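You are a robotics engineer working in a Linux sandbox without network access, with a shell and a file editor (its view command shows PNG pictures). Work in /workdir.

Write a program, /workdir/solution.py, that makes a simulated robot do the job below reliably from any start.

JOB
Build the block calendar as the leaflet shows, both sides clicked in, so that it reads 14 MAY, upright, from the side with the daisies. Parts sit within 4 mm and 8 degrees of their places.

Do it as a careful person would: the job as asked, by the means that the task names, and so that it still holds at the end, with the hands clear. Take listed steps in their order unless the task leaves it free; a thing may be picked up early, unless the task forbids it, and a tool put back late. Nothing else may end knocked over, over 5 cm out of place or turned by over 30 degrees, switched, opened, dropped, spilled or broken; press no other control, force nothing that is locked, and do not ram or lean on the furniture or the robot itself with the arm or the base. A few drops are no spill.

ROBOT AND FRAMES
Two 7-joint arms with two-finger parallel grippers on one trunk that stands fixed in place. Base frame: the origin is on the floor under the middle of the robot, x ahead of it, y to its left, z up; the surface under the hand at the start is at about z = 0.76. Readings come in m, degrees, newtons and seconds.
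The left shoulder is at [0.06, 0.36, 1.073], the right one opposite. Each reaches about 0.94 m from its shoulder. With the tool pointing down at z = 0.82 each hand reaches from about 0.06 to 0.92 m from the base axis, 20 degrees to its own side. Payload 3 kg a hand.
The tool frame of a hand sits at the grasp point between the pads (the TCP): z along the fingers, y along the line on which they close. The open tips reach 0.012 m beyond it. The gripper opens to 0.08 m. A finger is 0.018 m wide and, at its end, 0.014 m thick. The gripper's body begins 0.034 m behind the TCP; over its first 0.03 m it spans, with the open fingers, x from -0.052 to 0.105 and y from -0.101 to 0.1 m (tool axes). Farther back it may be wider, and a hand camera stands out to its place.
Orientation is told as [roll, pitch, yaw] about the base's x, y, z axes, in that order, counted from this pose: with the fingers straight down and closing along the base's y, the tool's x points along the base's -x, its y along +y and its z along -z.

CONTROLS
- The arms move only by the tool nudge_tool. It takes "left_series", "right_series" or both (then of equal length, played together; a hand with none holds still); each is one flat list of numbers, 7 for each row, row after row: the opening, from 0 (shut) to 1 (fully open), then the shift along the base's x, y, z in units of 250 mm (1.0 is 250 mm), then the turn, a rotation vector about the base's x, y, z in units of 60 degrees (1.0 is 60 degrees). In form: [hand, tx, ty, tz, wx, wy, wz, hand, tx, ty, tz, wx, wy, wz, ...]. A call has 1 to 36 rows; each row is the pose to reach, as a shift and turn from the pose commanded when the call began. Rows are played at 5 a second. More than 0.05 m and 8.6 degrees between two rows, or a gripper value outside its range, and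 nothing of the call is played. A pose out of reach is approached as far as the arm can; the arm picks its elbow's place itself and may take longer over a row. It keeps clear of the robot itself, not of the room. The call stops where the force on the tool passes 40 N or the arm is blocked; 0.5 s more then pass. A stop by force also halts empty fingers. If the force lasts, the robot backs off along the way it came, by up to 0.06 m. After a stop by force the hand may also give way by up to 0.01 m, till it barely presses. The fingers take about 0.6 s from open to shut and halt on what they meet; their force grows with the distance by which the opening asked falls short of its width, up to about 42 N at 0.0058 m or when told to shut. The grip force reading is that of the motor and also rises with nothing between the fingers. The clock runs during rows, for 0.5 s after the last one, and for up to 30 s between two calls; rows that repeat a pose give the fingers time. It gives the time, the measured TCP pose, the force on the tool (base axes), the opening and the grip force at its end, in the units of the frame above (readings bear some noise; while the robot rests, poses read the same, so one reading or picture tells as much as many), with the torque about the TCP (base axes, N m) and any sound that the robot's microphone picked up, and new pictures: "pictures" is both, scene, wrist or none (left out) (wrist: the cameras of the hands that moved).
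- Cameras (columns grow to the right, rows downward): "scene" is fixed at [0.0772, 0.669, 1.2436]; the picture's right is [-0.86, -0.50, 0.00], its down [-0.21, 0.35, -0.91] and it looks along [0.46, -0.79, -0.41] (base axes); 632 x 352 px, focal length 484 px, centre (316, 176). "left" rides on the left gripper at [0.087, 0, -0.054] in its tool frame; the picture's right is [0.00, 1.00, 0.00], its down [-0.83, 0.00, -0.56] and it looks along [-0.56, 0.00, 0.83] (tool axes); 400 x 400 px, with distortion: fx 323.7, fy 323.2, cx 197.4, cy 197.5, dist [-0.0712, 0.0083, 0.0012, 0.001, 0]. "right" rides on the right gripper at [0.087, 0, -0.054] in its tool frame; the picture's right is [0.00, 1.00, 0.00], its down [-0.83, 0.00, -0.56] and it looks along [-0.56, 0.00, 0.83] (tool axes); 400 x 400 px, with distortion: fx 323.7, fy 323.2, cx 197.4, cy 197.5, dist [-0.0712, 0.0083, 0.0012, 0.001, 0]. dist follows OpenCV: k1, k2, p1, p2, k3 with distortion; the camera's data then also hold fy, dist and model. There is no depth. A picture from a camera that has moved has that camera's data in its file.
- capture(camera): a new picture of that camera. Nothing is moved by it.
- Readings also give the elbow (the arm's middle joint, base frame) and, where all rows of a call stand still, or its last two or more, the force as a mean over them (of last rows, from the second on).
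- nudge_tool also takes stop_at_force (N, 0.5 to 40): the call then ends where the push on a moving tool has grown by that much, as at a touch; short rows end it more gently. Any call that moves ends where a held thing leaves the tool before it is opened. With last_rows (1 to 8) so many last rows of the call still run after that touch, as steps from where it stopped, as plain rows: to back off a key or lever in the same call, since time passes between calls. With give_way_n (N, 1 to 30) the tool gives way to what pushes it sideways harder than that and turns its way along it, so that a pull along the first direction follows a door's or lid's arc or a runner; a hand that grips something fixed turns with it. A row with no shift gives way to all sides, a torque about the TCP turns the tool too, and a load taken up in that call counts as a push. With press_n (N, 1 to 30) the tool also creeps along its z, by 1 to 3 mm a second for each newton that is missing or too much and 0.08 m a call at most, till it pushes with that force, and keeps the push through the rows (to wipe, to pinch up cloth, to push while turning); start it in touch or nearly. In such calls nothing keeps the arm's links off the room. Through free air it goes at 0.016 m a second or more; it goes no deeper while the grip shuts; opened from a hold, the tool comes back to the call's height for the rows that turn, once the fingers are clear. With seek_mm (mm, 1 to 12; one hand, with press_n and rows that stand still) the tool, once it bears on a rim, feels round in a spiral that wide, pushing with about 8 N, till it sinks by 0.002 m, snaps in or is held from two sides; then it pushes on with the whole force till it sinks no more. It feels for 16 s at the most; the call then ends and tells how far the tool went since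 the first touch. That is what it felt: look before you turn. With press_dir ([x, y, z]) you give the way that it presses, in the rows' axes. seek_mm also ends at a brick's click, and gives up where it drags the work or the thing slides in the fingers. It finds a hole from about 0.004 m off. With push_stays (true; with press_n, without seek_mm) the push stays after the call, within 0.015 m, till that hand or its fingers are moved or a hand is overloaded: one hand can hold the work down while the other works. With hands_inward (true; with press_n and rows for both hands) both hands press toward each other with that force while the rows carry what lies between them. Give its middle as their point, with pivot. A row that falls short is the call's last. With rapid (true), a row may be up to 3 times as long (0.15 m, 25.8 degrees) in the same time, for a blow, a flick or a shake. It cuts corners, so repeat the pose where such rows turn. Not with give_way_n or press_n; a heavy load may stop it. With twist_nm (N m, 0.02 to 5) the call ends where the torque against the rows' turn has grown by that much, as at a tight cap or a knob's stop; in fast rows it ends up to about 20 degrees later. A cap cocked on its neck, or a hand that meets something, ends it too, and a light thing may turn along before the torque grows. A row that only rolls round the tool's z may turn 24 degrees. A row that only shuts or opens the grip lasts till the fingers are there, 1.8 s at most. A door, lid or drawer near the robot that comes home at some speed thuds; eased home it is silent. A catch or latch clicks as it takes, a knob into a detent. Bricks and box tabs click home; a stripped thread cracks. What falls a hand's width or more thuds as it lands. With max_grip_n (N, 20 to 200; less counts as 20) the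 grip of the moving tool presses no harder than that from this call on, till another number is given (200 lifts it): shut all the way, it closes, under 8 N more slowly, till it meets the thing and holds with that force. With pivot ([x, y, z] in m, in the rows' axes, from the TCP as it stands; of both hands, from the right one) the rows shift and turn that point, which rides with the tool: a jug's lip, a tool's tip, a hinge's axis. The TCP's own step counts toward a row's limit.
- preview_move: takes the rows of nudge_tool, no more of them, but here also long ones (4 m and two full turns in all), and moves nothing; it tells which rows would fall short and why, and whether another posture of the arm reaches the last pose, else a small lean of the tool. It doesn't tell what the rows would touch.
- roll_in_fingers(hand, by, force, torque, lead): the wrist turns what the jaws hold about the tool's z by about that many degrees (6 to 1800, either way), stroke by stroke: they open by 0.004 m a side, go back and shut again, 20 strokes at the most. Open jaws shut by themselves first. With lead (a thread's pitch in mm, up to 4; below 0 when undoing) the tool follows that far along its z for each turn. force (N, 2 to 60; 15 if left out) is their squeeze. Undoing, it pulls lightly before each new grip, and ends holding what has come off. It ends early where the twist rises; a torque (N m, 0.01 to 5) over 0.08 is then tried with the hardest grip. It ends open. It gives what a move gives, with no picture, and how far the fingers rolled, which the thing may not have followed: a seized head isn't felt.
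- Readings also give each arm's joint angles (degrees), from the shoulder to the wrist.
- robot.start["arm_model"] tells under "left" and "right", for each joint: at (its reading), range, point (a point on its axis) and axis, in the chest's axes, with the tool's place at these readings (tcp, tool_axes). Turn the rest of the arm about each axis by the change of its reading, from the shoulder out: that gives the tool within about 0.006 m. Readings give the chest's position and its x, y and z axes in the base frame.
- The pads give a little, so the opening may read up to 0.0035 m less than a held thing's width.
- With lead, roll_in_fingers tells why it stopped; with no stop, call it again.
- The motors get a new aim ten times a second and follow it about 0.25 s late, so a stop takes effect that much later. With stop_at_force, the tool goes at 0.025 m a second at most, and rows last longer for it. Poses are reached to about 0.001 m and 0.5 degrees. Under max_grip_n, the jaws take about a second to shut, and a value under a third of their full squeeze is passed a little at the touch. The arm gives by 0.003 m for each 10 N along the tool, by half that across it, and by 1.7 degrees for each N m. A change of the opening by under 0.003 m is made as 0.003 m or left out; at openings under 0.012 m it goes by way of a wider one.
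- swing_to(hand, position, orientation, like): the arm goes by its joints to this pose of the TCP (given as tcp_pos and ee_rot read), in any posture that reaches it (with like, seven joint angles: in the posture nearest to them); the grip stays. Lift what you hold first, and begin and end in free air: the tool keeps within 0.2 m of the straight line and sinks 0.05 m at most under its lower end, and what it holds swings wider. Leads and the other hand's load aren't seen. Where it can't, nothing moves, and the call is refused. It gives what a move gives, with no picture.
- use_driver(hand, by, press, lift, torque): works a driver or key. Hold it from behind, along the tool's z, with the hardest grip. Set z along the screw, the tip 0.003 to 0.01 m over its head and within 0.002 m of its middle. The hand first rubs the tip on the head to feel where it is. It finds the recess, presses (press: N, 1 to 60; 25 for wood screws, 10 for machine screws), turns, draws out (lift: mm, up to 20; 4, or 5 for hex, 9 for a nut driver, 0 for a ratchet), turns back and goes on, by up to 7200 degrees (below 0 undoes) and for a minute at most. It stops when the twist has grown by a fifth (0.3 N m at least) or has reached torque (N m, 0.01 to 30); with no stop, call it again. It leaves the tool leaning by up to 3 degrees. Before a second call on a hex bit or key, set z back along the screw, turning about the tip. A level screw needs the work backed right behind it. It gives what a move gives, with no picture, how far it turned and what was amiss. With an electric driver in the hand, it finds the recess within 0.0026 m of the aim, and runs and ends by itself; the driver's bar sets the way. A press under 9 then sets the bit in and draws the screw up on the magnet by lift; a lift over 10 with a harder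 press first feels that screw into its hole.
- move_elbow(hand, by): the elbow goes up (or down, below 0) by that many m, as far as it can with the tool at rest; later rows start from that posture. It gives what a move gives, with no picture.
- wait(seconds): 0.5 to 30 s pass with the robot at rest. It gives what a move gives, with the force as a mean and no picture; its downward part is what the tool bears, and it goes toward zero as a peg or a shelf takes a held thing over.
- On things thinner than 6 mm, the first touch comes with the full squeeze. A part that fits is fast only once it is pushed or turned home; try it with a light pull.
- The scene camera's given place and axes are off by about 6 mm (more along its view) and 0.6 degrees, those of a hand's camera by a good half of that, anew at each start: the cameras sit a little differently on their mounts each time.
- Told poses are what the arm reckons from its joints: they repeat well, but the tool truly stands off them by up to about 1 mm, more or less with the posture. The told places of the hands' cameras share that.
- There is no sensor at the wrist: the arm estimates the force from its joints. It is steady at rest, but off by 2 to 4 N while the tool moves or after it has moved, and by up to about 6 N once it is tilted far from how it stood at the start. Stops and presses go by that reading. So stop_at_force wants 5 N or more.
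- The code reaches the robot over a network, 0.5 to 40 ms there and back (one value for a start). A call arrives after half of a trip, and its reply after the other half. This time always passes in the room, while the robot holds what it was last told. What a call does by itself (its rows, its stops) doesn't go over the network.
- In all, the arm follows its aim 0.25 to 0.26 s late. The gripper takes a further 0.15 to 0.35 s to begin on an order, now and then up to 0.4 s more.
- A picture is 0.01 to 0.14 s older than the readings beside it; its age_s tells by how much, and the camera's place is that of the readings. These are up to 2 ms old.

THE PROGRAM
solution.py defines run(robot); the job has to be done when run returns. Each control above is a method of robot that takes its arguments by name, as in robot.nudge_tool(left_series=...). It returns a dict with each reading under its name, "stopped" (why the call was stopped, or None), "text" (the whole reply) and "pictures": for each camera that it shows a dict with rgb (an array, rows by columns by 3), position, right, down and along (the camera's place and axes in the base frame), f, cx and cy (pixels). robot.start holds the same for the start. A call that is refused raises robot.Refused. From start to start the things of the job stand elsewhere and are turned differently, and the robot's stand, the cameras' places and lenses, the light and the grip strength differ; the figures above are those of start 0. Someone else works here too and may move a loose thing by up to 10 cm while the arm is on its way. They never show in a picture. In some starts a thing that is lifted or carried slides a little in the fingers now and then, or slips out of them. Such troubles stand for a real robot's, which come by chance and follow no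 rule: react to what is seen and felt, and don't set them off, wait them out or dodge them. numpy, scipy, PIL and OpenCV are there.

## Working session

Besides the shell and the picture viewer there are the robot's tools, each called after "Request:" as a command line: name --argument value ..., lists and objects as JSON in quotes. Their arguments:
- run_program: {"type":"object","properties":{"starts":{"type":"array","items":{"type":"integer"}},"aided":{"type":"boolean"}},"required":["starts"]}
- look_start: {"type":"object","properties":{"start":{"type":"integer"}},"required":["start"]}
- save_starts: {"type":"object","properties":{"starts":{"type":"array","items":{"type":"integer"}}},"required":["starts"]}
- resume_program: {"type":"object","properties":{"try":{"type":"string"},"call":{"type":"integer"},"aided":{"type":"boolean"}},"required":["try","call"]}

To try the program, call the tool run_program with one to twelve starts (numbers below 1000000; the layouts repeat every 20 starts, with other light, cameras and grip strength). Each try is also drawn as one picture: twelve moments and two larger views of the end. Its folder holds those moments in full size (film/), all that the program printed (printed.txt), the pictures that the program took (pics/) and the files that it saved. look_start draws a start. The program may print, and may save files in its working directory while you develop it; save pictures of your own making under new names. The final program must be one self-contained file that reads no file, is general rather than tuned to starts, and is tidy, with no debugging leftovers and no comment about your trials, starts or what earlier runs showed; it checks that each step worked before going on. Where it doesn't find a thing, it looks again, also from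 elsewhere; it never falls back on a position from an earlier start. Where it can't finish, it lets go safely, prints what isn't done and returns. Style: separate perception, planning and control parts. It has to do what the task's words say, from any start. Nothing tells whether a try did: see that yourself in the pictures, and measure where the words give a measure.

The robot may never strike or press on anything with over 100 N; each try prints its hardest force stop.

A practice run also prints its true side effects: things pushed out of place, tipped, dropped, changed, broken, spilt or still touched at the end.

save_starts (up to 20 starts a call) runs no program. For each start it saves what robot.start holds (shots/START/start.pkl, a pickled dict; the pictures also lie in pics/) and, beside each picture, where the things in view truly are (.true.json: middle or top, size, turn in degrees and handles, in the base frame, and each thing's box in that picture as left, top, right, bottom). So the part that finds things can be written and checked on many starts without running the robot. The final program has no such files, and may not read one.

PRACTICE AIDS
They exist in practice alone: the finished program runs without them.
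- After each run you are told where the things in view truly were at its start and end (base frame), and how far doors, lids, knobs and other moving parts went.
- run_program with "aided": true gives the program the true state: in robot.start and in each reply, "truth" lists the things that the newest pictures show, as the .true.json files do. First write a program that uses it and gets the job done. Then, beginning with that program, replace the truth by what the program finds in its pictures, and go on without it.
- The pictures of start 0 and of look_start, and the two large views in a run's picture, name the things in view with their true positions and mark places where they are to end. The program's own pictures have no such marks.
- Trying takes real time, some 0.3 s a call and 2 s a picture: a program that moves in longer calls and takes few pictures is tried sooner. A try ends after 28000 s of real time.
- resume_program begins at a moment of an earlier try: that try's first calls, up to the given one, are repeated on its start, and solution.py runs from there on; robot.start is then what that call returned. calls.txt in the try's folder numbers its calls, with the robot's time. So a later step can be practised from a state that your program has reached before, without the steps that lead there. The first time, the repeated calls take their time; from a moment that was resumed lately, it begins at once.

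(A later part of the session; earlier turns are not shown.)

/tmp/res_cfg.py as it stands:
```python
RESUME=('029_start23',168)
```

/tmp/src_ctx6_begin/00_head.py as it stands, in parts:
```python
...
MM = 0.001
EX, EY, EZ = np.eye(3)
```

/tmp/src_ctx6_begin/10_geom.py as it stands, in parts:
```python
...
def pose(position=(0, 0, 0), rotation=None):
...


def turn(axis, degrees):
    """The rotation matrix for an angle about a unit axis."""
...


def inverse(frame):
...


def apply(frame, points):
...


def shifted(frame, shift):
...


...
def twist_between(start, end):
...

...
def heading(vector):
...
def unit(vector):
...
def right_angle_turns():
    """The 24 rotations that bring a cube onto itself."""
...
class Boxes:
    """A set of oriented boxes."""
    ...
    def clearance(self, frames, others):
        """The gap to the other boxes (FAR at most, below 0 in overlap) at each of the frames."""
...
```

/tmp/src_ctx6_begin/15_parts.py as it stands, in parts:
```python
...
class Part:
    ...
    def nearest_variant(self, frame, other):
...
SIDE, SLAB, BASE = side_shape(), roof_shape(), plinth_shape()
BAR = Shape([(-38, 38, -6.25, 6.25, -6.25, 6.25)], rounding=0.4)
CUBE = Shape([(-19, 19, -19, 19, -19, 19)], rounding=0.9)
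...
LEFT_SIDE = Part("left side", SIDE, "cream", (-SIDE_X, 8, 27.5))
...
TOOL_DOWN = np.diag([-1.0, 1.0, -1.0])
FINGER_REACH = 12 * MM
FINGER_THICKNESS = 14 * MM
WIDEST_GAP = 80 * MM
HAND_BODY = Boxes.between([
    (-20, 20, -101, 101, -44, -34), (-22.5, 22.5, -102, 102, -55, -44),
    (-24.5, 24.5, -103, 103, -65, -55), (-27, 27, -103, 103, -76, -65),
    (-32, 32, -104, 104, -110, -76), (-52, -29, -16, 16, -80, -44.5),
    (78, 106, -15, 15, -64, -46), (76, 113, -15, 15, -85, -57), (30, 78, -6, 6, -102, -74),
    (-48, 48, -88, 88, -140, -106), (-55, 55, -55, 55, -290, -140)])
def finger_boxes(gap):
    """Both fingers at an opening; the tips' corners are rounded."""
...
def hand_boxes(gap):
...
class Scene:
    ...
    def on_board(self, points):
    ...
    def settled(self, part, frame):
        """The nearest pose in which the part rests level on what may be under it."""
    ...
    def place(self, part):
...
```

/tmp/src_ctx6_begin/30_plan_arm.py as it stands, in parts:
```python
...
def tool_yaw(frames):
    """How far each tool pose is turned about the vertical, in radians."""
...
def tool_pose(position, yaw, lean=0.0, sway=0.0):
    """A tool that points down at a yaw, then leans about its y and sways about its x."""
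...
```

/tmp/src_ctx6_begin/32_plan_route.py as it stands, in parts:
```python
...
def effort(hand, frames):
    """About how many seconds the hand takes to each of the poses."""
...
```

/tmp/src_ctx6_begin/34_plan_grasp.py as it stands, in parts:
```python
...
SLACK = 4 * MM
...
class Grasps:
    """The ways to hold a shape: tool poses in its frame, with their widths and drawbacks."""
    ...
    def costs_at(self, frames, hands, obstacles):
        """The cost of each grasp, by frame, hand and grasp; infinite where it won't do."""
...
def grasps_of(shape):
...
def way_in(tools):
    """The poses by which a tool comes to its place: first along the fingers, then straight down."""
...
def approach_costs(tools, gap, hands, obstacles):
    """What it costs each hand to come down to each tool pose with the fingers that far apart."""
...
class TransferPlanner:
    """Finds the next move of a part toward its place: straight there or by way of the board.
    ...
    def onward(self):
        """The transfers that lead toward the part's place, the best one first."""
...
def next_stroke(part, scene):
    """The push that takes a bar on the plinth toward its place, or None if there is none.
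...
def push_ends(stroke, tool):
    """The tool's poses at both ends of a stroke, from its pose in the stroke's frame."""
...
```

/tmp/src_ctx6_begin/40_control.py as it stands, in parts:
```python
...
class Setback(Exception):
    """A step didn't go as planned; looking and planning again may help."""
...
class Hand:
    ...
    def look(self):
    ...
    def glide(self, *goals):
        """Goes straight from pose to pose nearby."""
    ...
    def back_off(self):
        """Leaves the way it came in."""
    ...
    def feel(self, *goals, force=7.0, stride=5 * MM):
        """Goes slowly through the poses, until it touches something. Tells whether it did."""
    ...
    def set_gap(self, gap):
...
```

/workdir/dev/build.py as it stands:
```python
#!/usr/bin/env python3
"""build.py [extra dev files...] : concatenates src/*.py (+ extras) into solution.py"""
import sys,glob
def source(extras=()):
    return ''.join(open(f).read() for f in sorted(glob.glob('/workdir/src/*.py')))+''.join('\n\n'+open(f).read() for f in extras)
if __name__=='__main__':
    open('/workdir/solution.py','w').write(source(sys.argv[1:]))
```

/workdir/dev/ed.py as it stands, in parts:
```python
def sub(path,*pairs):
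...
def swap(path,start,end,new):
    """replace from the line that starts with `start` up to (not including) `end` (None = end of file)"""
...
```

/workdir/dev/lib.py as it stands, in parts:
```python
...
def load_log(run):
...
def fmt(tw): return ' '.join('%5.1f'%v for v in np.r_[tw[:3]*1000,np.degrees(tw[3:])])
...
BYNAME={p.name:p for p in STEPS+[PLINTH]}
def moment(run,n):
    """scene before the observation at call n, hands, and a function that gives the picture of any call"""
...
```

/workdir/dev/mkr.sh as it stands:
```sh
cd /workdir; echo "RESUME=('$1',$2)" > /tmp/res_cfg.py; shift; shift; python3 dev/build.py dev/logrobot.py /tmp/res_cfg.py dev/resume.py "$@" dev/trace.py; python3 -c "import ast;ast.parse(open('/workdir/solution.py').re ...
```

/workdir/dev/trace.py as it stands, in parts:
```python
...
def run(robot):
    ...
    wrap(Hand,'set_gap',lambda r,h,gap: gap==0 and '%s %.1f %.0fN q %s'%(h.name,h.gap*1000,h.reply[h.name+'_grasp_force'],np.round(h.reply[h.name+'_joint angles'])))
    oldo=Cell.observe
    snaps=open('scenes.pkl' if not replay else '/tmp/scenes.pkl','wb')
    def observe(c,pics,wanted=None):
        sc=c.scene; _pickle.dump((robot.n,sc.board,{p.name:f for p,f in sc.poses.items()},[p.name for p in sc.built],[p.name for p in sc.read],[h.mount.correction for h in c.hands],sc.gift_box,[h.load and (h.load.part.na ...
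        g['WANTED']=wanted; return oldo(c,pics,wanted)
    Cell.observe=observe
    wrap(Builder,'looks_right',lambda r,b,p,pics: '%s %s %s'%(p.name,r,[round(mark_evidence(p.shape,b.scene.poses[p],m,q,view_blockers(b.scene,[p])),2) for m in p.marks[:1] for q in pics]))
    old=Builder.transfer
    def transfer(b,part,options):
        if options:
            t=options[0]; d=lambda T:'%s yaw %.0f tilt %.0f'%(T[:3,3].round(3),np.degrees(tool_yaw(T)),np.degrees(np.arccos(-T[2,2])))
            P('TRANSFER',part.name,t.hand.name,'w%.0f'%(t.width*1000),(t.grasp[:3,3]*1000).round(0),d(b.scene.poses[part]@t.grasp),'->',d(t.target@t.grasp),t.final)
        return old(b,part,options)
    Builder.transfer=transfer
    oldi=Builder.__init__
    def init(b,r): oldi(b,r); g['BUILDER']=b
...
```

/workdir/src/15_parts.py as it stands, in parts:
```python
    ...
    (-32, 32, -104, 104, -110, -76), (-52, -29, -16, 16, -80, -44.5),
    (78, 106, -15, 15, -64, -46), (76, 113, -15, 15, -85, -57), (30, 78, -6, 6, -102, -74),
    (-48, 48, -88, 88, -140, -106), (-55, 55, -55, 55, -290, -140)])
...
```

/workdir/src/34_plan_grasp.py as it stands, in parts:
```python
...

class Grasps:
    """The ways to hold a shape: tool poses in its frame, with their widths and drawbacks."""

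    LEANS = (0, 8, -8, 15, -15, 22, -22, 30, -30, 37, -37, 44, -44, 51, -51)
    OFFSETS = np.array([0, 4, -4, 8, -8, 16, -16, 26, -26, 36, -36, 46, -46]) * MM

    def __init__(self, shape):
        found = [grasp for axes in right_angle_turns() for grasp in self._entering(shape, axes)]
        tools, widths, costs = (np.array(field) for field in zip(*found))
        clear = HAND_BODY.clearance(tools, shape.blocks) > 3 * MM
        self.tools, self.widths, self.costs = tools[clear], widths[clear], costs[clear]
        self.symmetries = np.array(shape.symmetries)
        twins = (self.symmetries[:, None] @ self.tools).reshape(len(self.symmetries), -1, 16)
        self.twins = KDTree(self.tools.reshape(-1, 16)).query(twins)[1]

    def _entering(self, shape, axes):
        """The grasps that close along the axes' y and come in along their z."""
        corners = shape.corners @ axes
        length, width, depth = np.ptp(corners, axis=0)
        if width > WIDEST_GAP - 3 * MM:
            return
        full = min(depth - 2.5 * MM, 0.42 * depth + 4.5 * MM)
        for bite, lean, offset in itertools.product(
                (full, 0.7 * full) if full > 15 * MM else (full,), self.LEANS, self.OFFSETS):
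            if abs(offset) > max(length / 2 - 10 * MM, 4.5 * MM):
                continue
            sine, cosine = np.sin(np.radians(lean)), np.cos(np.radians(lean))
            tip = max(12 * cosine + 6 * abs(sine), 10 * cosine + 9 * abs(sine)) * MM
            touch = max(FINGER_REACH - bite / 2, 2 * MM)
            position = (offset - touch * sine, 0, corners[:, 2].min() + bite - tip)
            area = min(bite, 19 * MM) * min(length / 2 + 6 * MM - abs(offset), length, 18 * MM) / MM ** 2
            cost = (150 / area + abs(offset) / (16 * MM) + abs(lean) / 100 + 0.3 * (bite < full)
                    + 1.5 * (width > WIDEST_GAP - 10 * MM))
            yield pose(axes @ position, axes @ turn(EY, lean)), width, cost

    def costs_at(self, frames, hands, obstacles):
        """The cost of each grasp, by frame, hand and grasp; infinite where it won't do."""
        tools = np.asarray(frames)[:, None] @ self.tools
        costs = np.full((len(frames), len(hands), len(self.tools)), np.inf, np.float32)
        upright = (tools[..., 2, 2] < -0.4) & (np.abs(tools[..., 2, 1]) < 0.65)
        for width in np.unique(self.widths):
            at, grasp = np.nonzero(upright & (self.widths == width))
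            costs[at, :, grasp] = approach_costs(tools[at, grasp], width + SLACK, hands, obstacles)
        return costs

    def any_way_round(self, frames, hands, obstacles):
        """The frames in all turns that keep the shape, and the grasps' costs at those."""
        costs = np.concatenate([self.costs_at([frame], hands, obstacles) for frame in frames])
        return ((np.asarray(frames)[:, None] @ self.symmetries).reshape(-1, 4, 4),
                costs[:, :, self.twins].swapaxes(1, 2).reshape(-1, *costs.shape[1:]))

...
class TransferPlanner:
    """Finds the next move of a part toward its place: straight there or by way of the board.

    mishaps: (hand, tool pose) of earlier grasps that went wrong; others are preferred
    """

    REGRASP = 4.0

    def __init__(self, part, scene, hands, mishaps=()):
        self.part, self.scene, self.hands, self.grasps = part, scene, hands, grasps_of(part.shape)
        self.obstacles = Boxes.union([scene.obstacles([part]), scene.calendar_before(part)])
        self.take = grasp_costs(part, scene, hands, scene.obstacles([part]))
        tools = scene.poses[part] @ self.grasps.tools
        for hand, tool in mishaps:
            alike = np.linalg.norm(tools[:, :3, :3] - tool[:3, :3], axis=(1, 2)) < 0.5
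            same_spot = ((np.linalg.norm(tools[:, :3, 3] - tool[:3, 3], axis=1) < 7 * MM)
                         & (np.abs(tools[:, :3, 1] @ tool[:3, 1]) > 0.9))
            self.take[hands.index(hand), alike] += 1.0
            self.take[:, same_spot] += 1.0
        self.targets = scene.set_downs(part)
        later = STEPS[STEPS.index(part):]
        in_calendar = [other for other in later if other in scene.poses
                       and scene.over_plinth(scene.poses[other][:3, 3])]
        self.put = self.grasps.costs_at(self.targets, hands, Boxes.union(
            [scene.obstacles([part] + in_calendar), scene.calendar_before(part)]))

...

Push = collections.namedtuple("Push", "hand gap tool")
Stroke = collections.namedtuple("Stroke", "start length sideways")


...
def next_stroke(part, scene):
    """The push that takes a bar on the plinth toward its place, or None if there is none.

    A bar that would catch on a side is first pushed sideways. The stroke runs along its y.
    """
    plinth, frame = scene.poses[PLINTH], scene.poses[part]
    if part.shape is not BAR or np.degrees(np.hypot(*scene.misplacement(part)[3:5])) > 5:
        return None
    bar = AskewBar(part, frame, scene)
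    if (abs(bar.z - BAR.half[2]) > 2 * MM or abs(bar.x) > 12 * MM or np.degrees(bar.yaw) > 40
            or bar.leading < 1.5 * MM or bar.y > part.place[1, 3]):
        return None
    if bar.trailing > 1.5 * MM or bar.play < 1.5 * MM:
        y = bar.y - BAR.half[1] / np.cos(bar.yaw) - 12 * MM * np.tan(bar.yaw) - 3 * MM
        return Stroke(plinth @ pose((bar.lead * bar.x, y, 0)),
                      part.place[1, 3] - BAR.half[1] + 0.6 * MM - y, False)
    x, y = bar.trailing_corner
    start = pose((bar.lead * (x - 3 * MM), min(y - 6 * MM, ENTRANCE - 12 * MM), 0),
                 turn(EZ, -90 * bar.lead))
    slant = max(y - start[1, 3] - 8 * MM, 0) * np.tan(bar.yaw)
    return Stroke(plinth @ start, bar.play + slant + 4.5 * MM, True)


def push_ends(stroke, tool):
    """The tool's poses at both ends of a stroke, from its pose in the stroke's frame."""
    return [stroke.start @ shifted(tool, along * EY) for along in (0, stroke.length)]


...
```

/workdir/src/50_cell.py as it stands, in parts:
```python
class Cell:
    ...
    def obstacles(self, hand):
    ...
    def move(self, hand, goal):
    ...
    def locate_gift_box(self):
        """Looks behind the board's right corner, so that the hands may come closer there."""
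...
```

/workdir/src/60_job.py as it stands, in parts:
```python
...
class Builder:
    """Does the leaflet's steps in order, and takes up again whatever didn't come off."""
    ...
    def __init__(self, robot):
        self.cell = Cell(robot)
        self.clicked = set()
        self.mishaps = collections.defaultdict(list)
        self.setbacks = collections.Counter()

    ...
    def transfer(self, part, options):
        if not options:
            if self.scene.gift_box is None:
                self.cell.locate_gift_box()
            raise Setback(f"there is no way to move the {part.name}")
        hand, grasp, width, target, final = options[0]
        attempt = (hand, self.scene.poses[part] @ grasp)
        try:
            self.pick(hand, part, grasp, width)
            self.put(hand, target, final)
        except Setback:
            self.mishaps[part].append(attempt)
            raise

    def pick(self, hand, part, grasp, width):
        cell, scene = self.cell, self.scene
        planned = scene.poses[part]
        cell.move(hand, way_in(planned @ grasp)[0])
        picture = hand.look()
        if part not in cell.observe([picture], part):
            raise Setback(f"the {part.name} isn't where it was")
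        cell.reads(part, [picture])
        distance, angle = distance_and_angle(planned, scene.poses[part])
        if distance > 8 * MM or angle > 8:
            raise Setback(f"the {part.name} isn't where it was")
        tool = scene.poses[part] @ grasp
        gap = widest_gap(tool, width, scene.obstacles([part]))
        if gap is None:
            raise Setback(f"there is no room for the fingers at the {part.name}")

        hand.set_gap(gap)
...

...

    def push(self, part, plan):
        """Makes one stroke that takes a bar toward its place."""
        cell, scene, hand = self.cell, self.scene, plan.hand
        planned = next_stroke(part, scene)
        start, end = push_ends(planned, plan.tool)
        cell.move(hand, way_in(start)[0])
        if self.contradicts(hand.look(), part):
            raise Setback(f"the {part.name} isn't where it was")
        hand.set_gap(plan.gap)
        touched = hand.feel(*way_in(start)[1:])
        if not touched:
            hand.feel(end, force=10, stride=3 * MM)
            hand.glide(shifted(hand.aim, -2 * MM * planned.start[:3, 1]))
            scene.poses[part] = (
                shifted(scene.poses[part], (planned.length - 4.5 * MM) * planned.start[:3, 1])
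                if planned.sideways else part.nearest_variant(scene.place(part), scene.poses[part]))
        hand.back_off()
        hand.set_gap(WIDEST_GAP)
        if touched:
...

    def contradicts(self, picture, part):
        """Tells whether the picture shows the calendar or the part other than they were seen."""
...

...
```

View /workdir/dev/m.png

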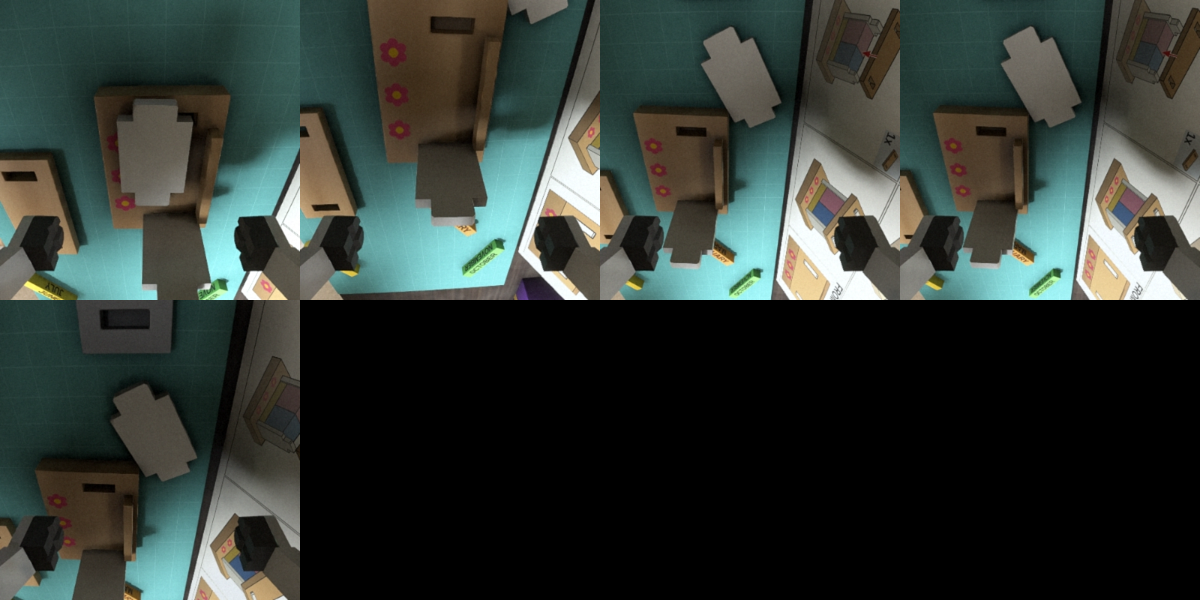

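```bash
cd /workdir; rm dev/x_drag.py; cat > /tmp/e16.py <<'EOF'
exec(open('/workdir/dev/ed.py').read())
swap('34_','class Grasps:','    def costs_at(','''class Grasps:
    """The ways to hold a shape: tool poses in its frame, with their widths and drawbacks."""

    LEANS = (0, 8, -8, 15, -15, 22, -22, 30, -30, 37, -37, 44, -44, 51, -51)
    OFFSETS = np.array([0, 4, -4, 8, -8, 16, -16, 26, -26, 36, -36, 46, -46]) * MM
    TAB_OFFSETS = np.array([39, -39]) * MM

    def __init__(self, shape):
        found = []
        for axes in right_angle_turns():
            corners = shape.corners @ axes
            room = max(np.ptp(corners[:, 0]) / 2 - 10 * MM, 4.5 * MM)
            if shape is SIDE and axes[1, 1] and axes[2, 0]:
                room = shape.half[2] - 10 * MM
                found += self._entering(corners[8:], axes, self.TAB_OFFSETS, self.LEANS[:5])
            found += self._entering(corners, axes, self.OFFSETS[np.abs(self.OFFSETS) < room],
                                    self.LEANS)
        tools, widths, costs = (np.array(field) for field in zip(*found))
        clear = HAND_BODY.clearance(tools, shape.blocks) > 3 * MM
        self.tools, self.widths, self.costs = tools[clear], widths[clear], costs[clear]
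        self.symmetries = np.array(shape.symmetries)
        twins = (self.symmetries[:, None] @ self.tools).reshape(len(self.symmetries), -1, 16)
        self.twins = KDTree(self.tools.reshape(-1, 16)).query(twins)[1]

    @staticmethod
    def _entering(corners, axes, offsets, leans):
        """The grasps that close along the axes' y and come in along their z."""
        length, width, depth = np.ptp(corners, axis=0)
        if width > WIDEST_GAP - 3 * MM:
            return
        full = min(depth - 2.5 * MM, 0.42 * depth + 4.5 * MM)
        for bite, lean, offset in itertools.product(
                (full, 0.7 * full) if full > 15 * MM else (full,), leans, offsets):
            sine, cosine = np.sin(np.radians(lean)), np.cos(np.radians(lean))
            tip = max(12 * cosine + 6 * abs(sine), 10 * cosine + 9 * abs(sine)) * MM
            touch = max(FINGER_REACH - bite / 2, 2 * MM)
            position = (offset - touch * sine, 0, corners[:, 2].min() + bite - tip)
            area = min(bite, 19 * MM) * min(length / 2 + 6 * MM - abs(offset), length, 18 * MM)
            cost = (150 * MM ** 2 / area + abs(offset) / (16 * MM) + abs(lean) / 100
                    + 0.3 * (bite < full) + 1.5 * (width > WIDEST_GAP - 10 * MM))
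            yield pose(axes @ position, axes @ turn(EY, lean)), width, cost

''')
sub('34_','''    mishaps: (hand, tool pose) of earlier grasps that went wrong; others are preferred
''','''    mishaps: (hand, tool pose) of earlier grasps that went wrong; others are preferred, and a
    spot where that happened three times is given up
''',
'''        tools = scene.poses[part] @ self.grasps.tools
        for hand, tool in mishaps:
            alike = np.linalg.norm(tools[:, :3, :3] - tool[:3, :3], axis=(1, 2)) < 0.5
            same_spot = ((np.linalg.norm(tools[:, :3, 3] - tool[:3, 3], axis=1) < 7 * MM)
                         & (np.abs(tools[:, :3, 1] @ tool[:3, 1]) > 0.9))
            self.take[hands.index(hand), alike] += 1.0
            self.take[:, same_spot] += 1.0
''','''        tools, failures = scene.poses[part] @ self.grasps.tools, 0
        for hand, tool in mishaps:
            alike = np.linalg.norm(tools[:, :3, :3] - tool[:3, :3], axis=(1, 2)) < 0.5
            self.take[hands.index(hand), alike] += 1.0
            failures += ((np.linalg.norm(tools[:, :3, 3] - tool[:3, 3], axis=1) < 7 * MM)
                         & (np.abs(tools[:, :3, 1] @ tool[:3, 1]) > 0.9))
        self.take += np.where(failures < 3, failures, np.inf)
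''',
'''Push = collections.namedtuple("Push", "hand gap tool")
Stroke = collections.namedtuple("Stroke", "start length sideways")
''','''# A stroke runs along the y of its start, which is level with the part's underside.
Stroke = collections.namedtuple("Stroke", "start length result")
Push = collections.namedtuple("Push", "cost hand gap start end result")
''',
'''    A bar that would catch on a side is first pushed sideways. The stroke runs along its y.
''','''    A bar that would catch on a side is first pushed sideways.
''',
'''                      part.place[1, 3] - BAR.half[1] + 0.6 * MM - y, False)
''','''                      part.place[1, 3] - BAR.half[1] + 0.6 * MM - y,
                      part.nearest_variant(scene.place(part), frame))
''',
'''    return Stroke(plinth @ start, bar.play + slant + 4.5 * MM, True)
''','''    return Stroke(plinth @ start, bar.play + slant + 4.5 * MM,
                  shifted(frame, (bar.play + slant) * (plinth @ start)[:3, 1]))
''')
swap('34_','def push_ends(',None,'''def loosening_strokes(part, scene):
    """The strokes along its own axes by which a part slides freely to a level place."""
    frame, things = scene.poses[part], scene.things([part])
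    corners, solids = apply(frame, part.shape.corners), part.shape.solids
    least = min(solids.clearance(shifted(frame, 1.5 * MM * EZ), things)[0], 0) - 1.5 * MM
    for way in [sign * axis for axis in frame[:3, :3].T if abs(axis[2]) < 0.7 for sign in (1, -1)]:
        start = pose(frame[:3, 3], turn(EZ, heading(way) - 90))
        _, y, z = apply(inverse(start), corners).T
        start = start @ pose((0, y.min() - 3 * MM, z[y < y.min() + 5 * MM].min()))
        for length in np.arange(15, 110, 15) * MM:
            moved = shifted(frame, length * start[:3, 1])
            if solids.clearance(shifted(moved, 1.5 * MM * EZ), things)[0] < least:
                break
            result = scene.settled(part, moved)
            if (solids.clearance(shifted(result, 1.5 * MM * EZ), things)[0] > 0
                    and scene.on_board(result[:3, 3])):
                yield Stroke(start, length + 3 * MM, result)


def pushes(part, stroke, gap, tools, scene, hands):
    """The pushes that make the stroke, from tool poses in the frame of its start."""
    ways = np.array([shifted(stroke.start, along * stroke.start[:3, 1]) @ tools
                     for along in np.linspace(0, stroke.length, 3)])
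    costs = np.max([approach_costs(way, gap, hands, scene.obstacles([part])) for way in ways], 0)
    costs += np.degrees(np.arccos(np.clip(-tools[:, 2, 2:3], -1, 1))) / 20
    costs += np.column_stack([effort(hand, ways[0]) for hand in hands]) / 20
    clear = hand_boxes(gap).clearance(ways[0], part.shape.blocks.moved(scene.poses[part])) > 0
    return [Push(costs[index, arm], hands[arm], gap, *ways[::2, index], stroke.result)
            for index, arm in np.argwhere(np.isfinite(costs) & clear[:, None])]


def pushing_tools(gap, yaws):
    """Tool poses with the fingers' tips just behind and above the start of a stroke."""
    tools = []
    for yaw, lean in itertools.product(yaws, Grasps.LEANS[:13]):
        tool = tool_pose(15.5 * MM * EZ, yaw, lean)
        tool[1, 3] = -11 * MM if yaw % 180 else -gap / 2 - FINGER_THICKNESS
        tools.append(shifted(tool, -7 * MM * tool[:3, 2] * (1, 1, 0)))
    return np.array(tools)


def cheapest(options):
    return min(options, key=lambda option: option.cost, default=None)


def plan_push(part, scene, hands):
    """The best way to make a bar's next stroke with the back of a finger, or None."""
    stroke = next_stroke(part, scene)
    return stroke and cheapest(
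        push for gap in (0.03, 0.05, 0.065, 0.08)
        for push in pushes(part, stroke, gap, pushing_tools(gap, (0, 180)), scene, hands))


def plan_loosening(part, scene, hands):
    """The best push that slides a hemmed-in part to where a hand can take it, or None."""
    grasps, tools, options = grasps_of(part.shape), pushing_tools(0, (0, 90, 180, 270)), []
    for stroke in loosening_strokes(part, scene):
        push = cheapest(pushes(part, stroke, 0, tools, scene, hands))
        if push is not None:
            take = grasps.costs_at([stroke.result], hands, scene.obstacles([part])) + grasps.costs
            options.append(push._replace(cost=push.cost + take.min() + stroke.length / 0.04))
    return cheapest(push for push in options if np.isfinite(push.cost))
''')
sub('60_','''        if not options:
            if self.scene.gift_box is None:
                self.cell.locate_gift_box()
            raise Setback(f"there is no way to move the {part.name}")
''','''        if not options:
            self.make_room(part)
            return
''','''    def pick(self, hand''','''    def make_room(self, part):
        """Sees if the hands have more room than is assumed; failing that, slides the part free."""
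        cell, scene = self.cell, self.scene
        if not self.corner_seen:
            self.corner_seen = True
            cell.locate_gift_box()
            return
        self.mishaps[part].clear()
        plan = plan_loosening(part, scene, cell.hands)
        if plan is None:
            self.corner_seen = scene.gift_box is not None
            raise Setback(f"there is no way to move the {part.name}")
        self.push(part, plan)

    def pick(self, hand''',
'''        self.clicked = set()
''','''        self.clicked = set()
        self.corner_seen = False
''')
swap('60_','    def push(self, part, plan):','    def contradicts(','''    def push(self, part, plan):
        """Makes one stroke with the fingers against the part."""
        cell, scene, hand = self.cell, self.scene, plan.hand
        cell.move(hand, way_in(plan.start)[0])
        if self.contradicts(hand.look(), part):
            raise Setback(f"the {part.name} isn't where it was")
        hand.set_gap(plan.gap)
        touched = hand.feel(*way_in(plan.start)[1:])
        if not touched:
            hand.feel(plan.end, force=10, stride=3 * MM)
            hand.glide(shifted(hand.aim, 2 * MM * unit((plan.start - plan.end)[:3, 3])))
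            scene.poses[part] = plan.result
        hand.back_off()
        hand.set_gap(WIDEST_GAP)
        if touched:
            raise Setback(f"the hand touched something beside the {part.name}")

''')
EOF
python3 /tmp/e16.py; cat > /tmp/c6.py <<'EOF'
exec(open('/workdir/dev/lib.py').read())
for sh in (SIDE,BAR,CUBE,SLAB): g=grasps_of(sh); print(len(g.tools),np.unique(g.widths.round(4),return_counts=True))
g=grasps_of(SIDE); m=np.abs(g.widths-.024)<1e-4; print(finger_boxes(.024+SLACK).clearance(g.tools[m],SIDE.blocks).min(), g.costs[m].min())
sc,H,pic=moment('029_start23',168); part=LEFT_SIDE
t=time.time(); o=TransferPlanner(part,sc,H).onward(); print(len(o),time.time()-t)
d=lambda T:'%s yaw %.0f tilt %.0f'%(T[:3,3].round(3),np.degrees(tool_yaw(T)),np.degrees(np.arccos(-T[2,2])))
for x in o[:2]: print(x.hand.name,x.width,x.grasp[:3,3],d(sc.poses[part]@x.grasp),d(x.target@x.grasp),x.final)
t=time.time(); print([(s.start[:3,1].round(1),round(s.length,3)) for s in loosening_strokes(part,sc)]); p=plan_loosening(part,sc,H); print(p and (p.cost,p.hand.name,d(p.start),d(p.end),p.result[:3,3]),time.time()-t)
EOF
python3 /tmp/c6.py
```

```text
2456 (array([0.008, 0.024, 0.042]), array([1636,   40,  780]))
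2152 (array([0.013, 0.076]), array([1792,  360]))
3600 (array([0.038]), array([3600]))
2300 (array([0.01, 0.05]), array([1348,  952]))
0.0017473022338866037 6.823464912280703
80 6.066576957702637
left 0.024 [-0.01   0.    -0.039] [0.672 0.166 0.796] yaw -92 tilt 0 [0.603 0.2   0.78 ] yaw 180 tilt 0 False
left 0.024 [-0.01   0.    -0.039] [0.672 0.166 0.796] yaw -92 tilt 0 [0.603 0.2   0.78 ] yaw 180 tilt 0 False
[(array([-1.,  0.,  0.]), np.float64(0.018)), (array([-1.,  0.,  0.]), np.float64(0.033)), (array([-0., -1.,  0.]), np.float64(0.018)), (array([0., 1., 0.]), np.float64(0.018)), (array([0., 1., 0.]), np.float64(0.033)), (array([0., 1., 0.]), np.float64(0.093)), (array([0., 1., 0.]), np.float64(0.108))]
(np.float64(8.569075191953292), 'left', '[0.672 0.178 0.797] yaw -92 tilt 0', '[0.672 0.16  0.797] yaw -92 tilt 0', array([0.671, 0.112, 0.785])) 0.28640007972717285
```

```bash
cd /workdir; cat > dev/x_stop.py <<'EOF'
_xm=Builder.missing
Builder.missing=lambda b:[p for p in _xm(b) if p in UNTIL]
Builder.inspect=lambda b:True
EOF
echo "UNTIL=[RIGHT_SIDE,LEFT_SIDE]" > /tmp/until.py; sed -i "s/    old=Builder.transfer/    oldp=Builder.push\n    def push(b,part,plan):\n        P('PUSH',part.name,plan.hand.name,'gap %.0f'%(plan.gap*1000),plan.start[:3,3].round(3),'tilt %.0f'%np.degrees(np.arccos(-plan.start[2,2])),((plan.end-plan.start)[:3,3]*1000).round(0)); return oldp(b,part,plan)\n    Builder.push=push\n    old=Builder.transfer/" dev/trace.py; sh dev/mkr.sh 029_start23 168 /tmp/until.py dev/x_stop.py
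```

```text
(no output)
```

Request:
resume_program --try "029_start23" --call 168 --aided true

```text
start 23: the program ran to its end; ended at 537 s after 101 calls; force stops 0; side effects: none; picture: runs/031_start23/film.png
truly, at the start (base frame, m): green month bar middle [0.73, -0.102, 0.772], turned 60.0 degrees; orange month bar middle [0.69, -0.005, 0.772], turned -53.0 degrees; yellow month bar middle [0.545, -0.083, 0.772], turned -56.0 degrees; pink date cube middle [0.657, 0.208, 0.785], turned 41.0 degrees; blue date cube middle [0.655, 0.392, 0.785], turned 167.0 degrees; calendar roof middle [0.57, 0.06, 0.771], turned -90.0 degrees; calendar side middle [0.715, 0.333, 0.809], turned -90.0 degrees; calendar side middle [0.715, 0.287, 0.809], turned -90.0 degrees; teal work board middle [0.645, 0.11, 0.77], turned -90.0 degrees; calendar plinth middle [0.677, 0.11, 0.78], turned -90.0 degrees; long marker cap middle [0.871, 0.432, 0.775], turned 83.0 degrees
truly, at the end (base frame, m): green month bar middle [0.73, -0.102, 0.772], turned 60.0 degrees; yellow month bar middle [0.545, -0.083, 0.772], turned -56.0 degrees; pink date cube middle [0.566, 0.299, 0.785], turned 30.0 degrees; calendar roof middle [0.57, 0.06, 0.771], turned -90.0 degrees; calendar side middle [0.682, 0.152, 0.811], turned -90.0 degrees; calendar side middle [0.682, 0.067, 0.811], turned -90.0 degrees
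truly, parts that move: top right drawer cabinet drawer slides from 0 (shut) to 315 (open) mm: 0 at the start, 0 to 0 on the way, 0 at the end; biscuit clip lever turns from 0 (shut) to 16 (open) degrees: -0 at the start, -0 to -0 on the way, -0 at the end
[100] The calendar is built and reads 14 MAY.
```

```bash
cd /workdir; python3 dev/tr.py 031_start23 | cut -c1-200 | head -50
```

```text
[5] sits left side False off 24.4 -10.5 -23.3 1.0 90.0 -0.9
[5] TRANSFER left side left w24 [-10.   0. -39.] [0.672 0.166 0.796] yaw -92 tilt 0 -> [0.603 0.2   0.78 ] yaw 180 tilt 0 False
[16] track_load left side s1.00 c0.90 v0.65 n5 d(tool) 0.9 -0.0 0.3 0.0 -0.0 -0.0
[24] search pink cube s0.52 c0.48 v0.50 n17 dbt0.04 at [0.555 0.29  0.786]
[24] sits left side False off -47.9 -120.1 -39.5 69.3 69.4 -69.0
[24] TRANSFER left side right w42 [-12.   0.  23.] [0.54  0.199 0.781] yaw 180 tilt 51 -> [0.683 0.139 0.832] yaw 90 tilt 39 True
[29] search pink cube s0.45 c0.61 v0.39 n12 dbt0.04 at [0.565 0.292 0.785]
[37] track_load left side s0.91 c0.89 v0.77 n20 d(tool) -1.3 -0.1 -0.4 -0.2 -0.0 0.1
[37] track_calendar s0.85 c0.00 v1.04 n62 d 0.2 0.7 -0.0 -0.0 0.0 0.3
[38] feel right True z 0.8435 err 0.5 -0.7 13.3 0.1 -0.1 -0.2 F [0.3, -0.3, 1.7]
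[41] track_load left side s0.90 c0.83 v0.82 n17 d(tool) 1.0 -0.0 -0.0 -0.1 0.2 0.0
[41] track_calendar s0.70 c0.00 v0.96 n58 d 0.1 -0.0 0.1 -0.0 0.0 -0.4
[43] search orange bar s0.84 c0.50 v1.00 n17 dbt0.24 at [0.695 0.109 0.788]
[45] track_load left side s0.89 c0.82 v0.82 n17 d(tool) 0.2 -0.0 -0.0 -0.0 0.1 -0.0
[45] track_calendar s0.66 c0.00 v0.94 n57 d -0.3 0.2 -0.3 0.1 0.1 0.1
[46] feel right True z 0.8476 err 0.3 0.7 16.5 -0.3 0.1 -0.2 F [-1.3, -0.5, 1.5]
[49] track_load left side s0.90 c0.83 v0.80 n17 d(tool) -0.2 0.1 -0.0 -0.1 0.1 0.1
[49] track_calendar s0.64 c0.00 v0.95 n57 d -0.0 0.2 -0.3 0.1 0.1 -0.3
[51] search orange bar s0.79 c0.45 v0.74 n23 dbt0.17 at [0.593 0.077 0.781]
[53] track_load left side s1.00 c0.90 v0.74 n22 d(tool) 4.3 0.0 5.3 0.0 -0.2 0.0
[53] track_calendar s0.54 c0.00 v1.11 n67 d -1.0 1.4 -0.7 0.1 0.1 0.0
[55] search orange bar s0.80 c0.50 v0.99 n25 dbt0.23 at [0.695 0.11  0.788]
[55] >> Trying again: the left side doesn't go down into its place.
[57] track_load left side s1.00 c0.93 v1.00 n37 d(tool) -0.7 0.1 0.0 0.1 -1.1 -0.0
[64] sits left side False off -48.4 -119.3 -39.4 69.1 69.3 -69.1
[64] TRANSFER left side right w42 [-12.   0.  23.] [0.539 0.2   0.781] yaw 180 tilt 51 -> [0.681 0.14  0.832] yaw 90 tilt 39 True
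[72] _call right stopped in row 7 (right hand): the held thing left the tool; the commanded pose is now the measured one | 0.1 0.3 -4.7 -0.0 -0.1 -0.1
[72] >> Trying again: the left side slipped out of the fingers.
[76] track left side s1.00 c0.91 v1.00 n34 d -3.9 -1.4 -0.0 0.0 -0.1 3.3
[76] sits left side False off -47.1 -123.3 -39.4 66.8 71.0 -66.6
[76] TRANSFER left side left w42 [-12.   0.   5.] [0.554 0.199 0.781] yaw 3 tilt 30 -> [0.682 0.163 0.813] yaw 90 tilt 60 True
[80] search roof s0.71 c0.75 v0.95 n29 dbt0.33 at [0.641 0.128 0.799]
[88] track_load left side s0.98 c0.90 v1.00 n32 d(tool) 0.0 -0.3 0.2 -0.2 -0.3 -0.0
[89] feel left True z 0.8226 err 0.1 -0.4 9.6 -0.0 -0.1 -0.2 F [-0.4, -0.7, 0.6]
[90] feel left True z 0.8153 err 0.3 1.0 27.7 -0.4 -0.0 -0.0 F [0.2, 0.1, 1.6]
[91] feel left True z 0.7955 err 1.0 0.0 15.2 0.1 -0.0 0.2 F [0.1, -0.9, 4.3] snap
[98] unwind left q [-23.9, -25.6, -0.1, 148.1, 0.0, 57.5, -23.7]
[100] track left side s0.84 c0.91 v1.00 n14 d -3.1 0.4 -0.4 0.0 -0.1 -0.7
[100] search left side s0.86 c0.91 v1.00 n16 dbt0.00 at [0.681 0.152 0.808]
[100] sits left side True off 0.1 -0.2 -0.1 0.1 0.0 -0.9
[100] >> The calendar is built and reads 14 MAY.
```

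```bash
cd /workdir; cat > /tmp/c7.py <<'EOF'
exec(open('/workdir/dev/lib.py').read())
st,calls=load_log('runs/031_start23')
for name,n,k,rep in calls:
    if n in (37,38,39,40,46,47,48,54) and name=='nudge_tool': print(n,len(k['right_series'])//7,rep['right_tcp_pos'],rep['right_ee_rot'],rep['right_force'],rep['right_moment'],rep['right_joint angles'],(rep['stopped'] or '')[:100])
f=open('runs/031_start23/scenes.pkl','rb')
while True:
    s=pickle.load(f)
    if s[0]==37: break
P=s[2]['plinth']; print(P[:3,3],s[2]['right side'][:3,3])
for n in (38,46):
    rep=[c for c in calls if c[1]==n][0][3]; T=pose(rep['right_tcp_pos'],Rotation.from_euler('xyz',rep['right_ee_rot'],degrees=True).as_matrix()@TOOL_DOWN)
    hb=hand_boxes(.042)
    for nm,fr in s[2].items():
        if nm=='left side': continue
        b=BYNAME[nm].shape.blocks.moved(fr)
        g=[Boxes(hb.centres[i:i+1],hb.axes[i:i+1],hb.halves[i:i+1]).clearance(T,b)[0] for i in range(len(hb.centres))]
        if min(g)<.029: print(n,nm,np.argmin(g),round(min(g)*1000,1))
    print('side in plinth frame',fmt(twist_between(LEFT_SIDE.nearest_variant(LEFT_SIDE.place,inverse(P)@T@s[7][1][1]),inverse(P)@T@s[7][1][1])))
EOF
python3 /tmp/c7.py; python3 dev/pics.py 031_start23 37 45 53
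```

```text
38 14 [0.6817, 0.1384, 0.8435] [-0.4, -39.0, 90.1] [0.3, -0.3, 1.7] [-0.28, -0.17, 0.05] [-6.4, 77.3, 60.5, 77.5, -38.6, 32.9, -48.1] stopped in row 11 (right hand): the force on the tool changed by as much as was asked; the commanded
39 8 [0.681, 0.1385, 0.8832] [-0.4, -39.0, 90.0] [-0.6, -0.1, 0.3] [-0.01, -0.25, 0.08] [-7.6, 73.6, 62.0, 79.3, -37.3, 34.8, -46.7] 
40 4 [0.6815, 0.1393, 0.8711] [-0.4, -39.0, 90.6] [0.5, 0.6, 0.7] [-0.21, -0.32, 0.18] [-7.1, 74.8, 61.6, 78.4, -37.3, 34.7, -47.9] 
46 13 [0.6822, 0.1403, 0.8476] [-0.3, -38.9, 89.5] [-1.3, -0.5, 1.5] [-0.33, -0.07, -0.08] [-5.8, 76.2, 59.7, 77.5, -37.1, 32.6, -48.0] stopped in row 10 (right hand): the force on the tool changed by as much as was asked; the commanded
47 8 [0.6818, 0.1401, 0.8872] [-0.3, -39.0, 89.5] [-0.1, -0.6, 0.3] [-0.22, -0.11, -0.02] [-7.0, 72.5, 61.2, 79.2, -35.8, 34.5, -46.7] 
48 4 [0.682, 0.1394, 0.8721] [-0.6, -39.6, 90.2] [-0.9, 0.0, 1.3] [-0.3, -0.3, 0.03] [-7.0, 74.2, 60.9, 79.0, -35.9, 33.4, -48.3] 
54 12 [0.6802, 0.1407, 0.9318] [0.1, -0.1, 104.9] [-0.1, -1.3, -1.1] [0.02, 0.19, 0.24] [21.5, 68.6, 46.1, 40.9, -42.6, 81.6, -54.9] 
[0.673 0.108 0.781] [0.681 0.065 0.809]
38 right side 6 12.1
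side in plinth frame  -0.1   0.5  12.7   0.1   0.0   0.2
46 right side 6 10.1
side in plinth frame  -2.0   1.1  16.8  -0.0  -0.1  -0.4
```

View /workdir/dev/m.png

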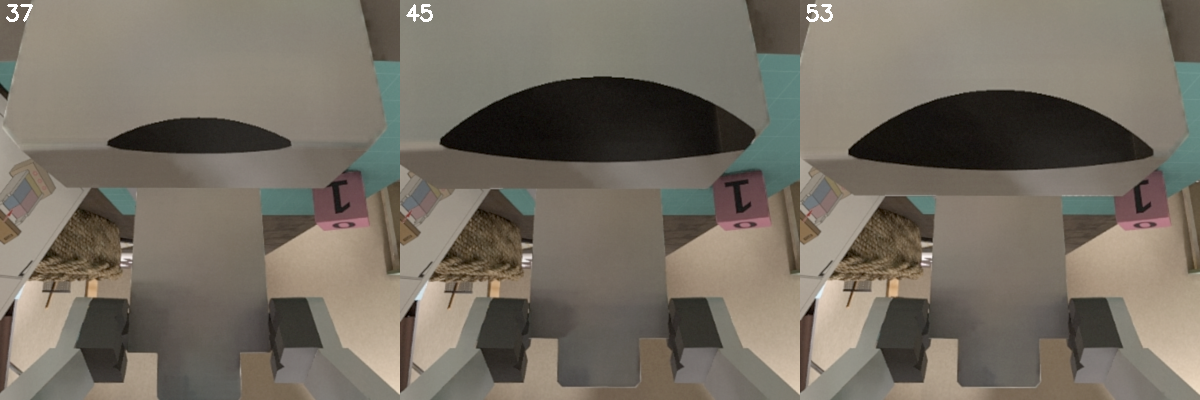

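```bash
cd /workdir; python3 - <<'EOF'
exec(open('/workdir/dev/ed.py').read())
sub('15_','(30, 78, -6, 6, -102, -74),','(22, 78, -15, 15, -102, -46),')
EOF
cat dev/plan_all.py | head -30; (time python3 dev/plan_all.py) 2>&1 | tail -28 | cut -c1-200
cat > /tmp/notab.py <<'EOF'
_to=TransferPlanner.onward; _N=[3]
def _on(s):
    if _N[0]>0 and BUILDER.corner_seen: _N[0]-=1; return []
    return _to(s) if BUILDER.corner_seen else []
TransferPlanner.onward=_on
EOF
sh dev/mkr.sh 029_start23 168 /tmp/until.py dev/x_stop.py /tmp/notab.py
```

```text
exec(open('/workdir/dev/lib.py').read())
def desc(tool):
    z=tool[:3,2]; return 'y%4.0f t%2.0f'%(np.degrees(tool_yaw(tool)),np.degrees(np.arccos(-z[2])))
def simulate(sc,H,verbose):
    for part in STEPS:
        if part not in sc.poses: print('  missing',part.name); continue
        line=[]; bad=False
        for hop in range(8):
            t=time.time(); other=in_the_way(part,sc,H); p=other or part; P=TransferPlanner(p,sc,H,[]); T=P.aside() if other else P.onward(); t=time.time()-t
            if not T: line.append('NO PLAN %s take %.1f put %.1f'%(p.name,P.take.min(),P.put.min())); bad=True; break
            tr=T[0]; a,b=sc.poses[p]@tr.grasp,tr.target@tr.grasp
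            gi=np.argmin(np.abs(P.grasps.tools-tr.grasp).sum((1,2))); hi=H.index(tr.hand); c=P.grasps.costs_at([tr.target],H,sc.obstacles([p]))[0,hi,gi]
            bad|=bool(other) or P.take[hi,gi]>7 or c>7 or hop>1
            line.append('%s%s w%.0f %s->%s c%.1f+%.1f %.0fs'%('ASIDE '+p.name+' ' if other else '',tr.hand.name[0],tr.width*1000,desc(a),desc(b),P.take[hi,gi],c,t))
            sc.poses[p]=sc.settled(p,tr.target)
            if tr.final: break
        if part.shape is BAR and not 'NO' in line[-1]:
            sc.poses[part]=shifted(sc.poses[part],AskewBar(part,sc.poses[part],sc).play*AskewBar(part,sc.poses[part],sc).lead*sc.poses[PLINTH][:3,0])
            if plan_push(part,sc,H) is None:
                other=in_the_way(part,sc,H); bad=True; line.append('NO PUSH %s'%(other and other.name))
                if other: T=TransferPlanner(other,sc,H,[]).aside(); sc.poses[other]=sc.settled(other,T[0].target); line.append(str(plan_push(part,sc,H) is not None))
        if verbose or bad: print('  ',part.name.ljust(10),' | '.join(line))
        sc.poses[part]=sc.place(part); sc.built.append(part)
if __name__=='__main__':
  for n in map(int,sys.argv[2:]):
    r=Stub(); r.start=pickle.load(open('shots/%d/start.pkl'%n,'rb')); H=[Hand(r,h) for h in('left','right')]
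    sc=true_scene(all_truth(n)+[t for t in all_truth(n+20) if 'side' not in t['name']]); print(n)
    if 'g' in sys.argv[1]: sc.gift_box=pose(sc.board[:3,3]+[.225,-.37,.091],turn(EZ,0))
    simulate(sc,H,'v' in sys.argv[1])

real	0m0.433s
user	0m0.567s
sys	0m0.046s
```

Request:
resume_program --try "029_start23" --call 168 --aided true

```text
start 23: the program ran to its end; ended at 443 s after 65 calls; force stops 0; side effects: none; picture: runs/032_start23/film.png
truly, at the start (base frame, m): green month bar middle [0.73, -0.102, 0.772], turned 60.0 degrees; orange month bar middle [0.69, -0.005, 0.772], turned -53.0 degrees; yellow month bar middle [0.545, -0.083, 0.772], turned -56.0 degrees; pink date cube middle [0.657, 0.208, 0.785], turned 41.0 degrees; blue date cube middle [0.655, 0.392, 0.785], turned 167.0 degrees; calendar roof middle [0.57, 0.06, 0.771], turned -90.0 degrees; calendar side middle [0.715, 0.333, 0.809], turned -90.0 degrees; calendar side middle [0.715, 0.287, 0.809], turned -90.0 degrees; teal work board middle [0.645, 0.11, 0.77], turned -90.0 degrees; calendar plinth middle [0.677, 0.11, 0.78], turned -90.0 degrees; long marker cap middle [0.871, 0.432, 0.775], turned 83.0 degrees
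truly, at the end (base frame, m): green month bar middle [0.73, -0.102, 0.772], turned 60.0 degrees; orange month bar middle [0.69, -0.005, 0.772], turned -53.0 degrees; yellow month bar middle [0.545, -0.083, 0.772], turned -56.0 degrees; pink date cube middle [0.566, 0.299, 0.785], turned 30.0 degrees; calendar roof middle [0.57, 0.06, 0.771], turned -90.0 degrees; calendar side middle [0.683, 0.151, 0.811], turned -91.0 degrees; calendar side middle [0.682, 0.066, 0.811], turned -91.0 degrees
truly, parts that move: top right drawer cabinet drawer slides from 0 (shut) to 315 (open) mm: 0 at the start, 0 to 0 on the way, 0 at the end; biscuit clip lever turns from 0 (shut) to 16 (open) degrees: -0 at the start, -0 to -0 on the way, -0 at the end; embosser lever turns from -22 (shut) to 2 (open) degrees: -22 at the start, -22 to -22 on the way, -22 at the end
[64] The calendar is built and reads 14 MAY.
```

```bash
cd /workdir; python3 dev/tr.py 032_start23 | cut -c1-200 | head -50
```

```text
[5] sits left side False off 24.4 -10.5 -23.3 1.0 90.0 -0.9
[9] search_gift_box s0.70 c0.83 v1.00 n123 at (array([ 0.8683, -0.2601,  0.8583]), np.float64(-0.10338575141815047))
[11] sits left side False off 24.5 -10.6 -23.3 1.0 90.0 -0.9
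[11] PUSH left side left gap 0 [0.673 0.178 0.797] tilt 0 [ -1. -18.   0.]
[24] sits left side False off 37.4 -10.9 -23.3 0.9 89.9 -0.8
[24] >> Trying again: there is no way to move the left side.
[25] sits left side False off 37.4 -10.9 -23.3 0.8 89.9 -0.7
[25] >> Trying again: there is no way to move the left side.
[26] sits left side False off 37.4 -10.9 -23.3 0.8 89.9 -0.7
[26] TRANSFER left side left w24 [-10.   0. -39.] [0.672 0.153 0.796] yaw -91 tilt 0 -> [0.584 0.234 0.78 ] yaw -120 tilt 0 False
[28] search green bar s0.46 c0.46 v0.52 n7 dbt0.03 at [ 0.746 -0.073  0.772]
[36] track_load left side s1.00 c0.90 v0.65 n5 d(tool) 0.7 -0.0 0.3 0.0 0.0 -0.0
[44] sits left side False off -47.8 -118.6 -39.4 23.0 87.9 -22.8
[44] TRANSFER left side left w42 [-12.   0.  22.] [0.553 0.18  0.781] yaw -119 tilt 44 -> [0.682 0.163 0.831] yaw -90 tilt 46 True
[54] track_load left side s0.95 c0.83 v1.00 n33 d(tool) 1.2 -0.1 1.5 -0.5 0.9 0.3
[55] feel left True z 0.8414 err -0.1 0.4 9.4 0.1 0.0 0.2 F [0.3, 0.3, 0.6]
[56] feel left True z 0.8338 err 0.6 0.1 27.4 0.0 -0.1 -0.0 F [-0.2, -1.0, 2.4]
[57] feel left True z 0.8141 err 0.3 -1.1 15.3 0.6 -0.2 -0.2 F [-0.1, -1.6, 1.2] snap
[64] search roof s0.84 c0.79 v0.24 n16 dbt0.05 at [0.568 0.06  0.77 ]
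[64] sits left side True off 0.1 -0.2 0.1 0.1 0.2 -0.1
[64] >> The calendar is built and reads 14 MAY.
```

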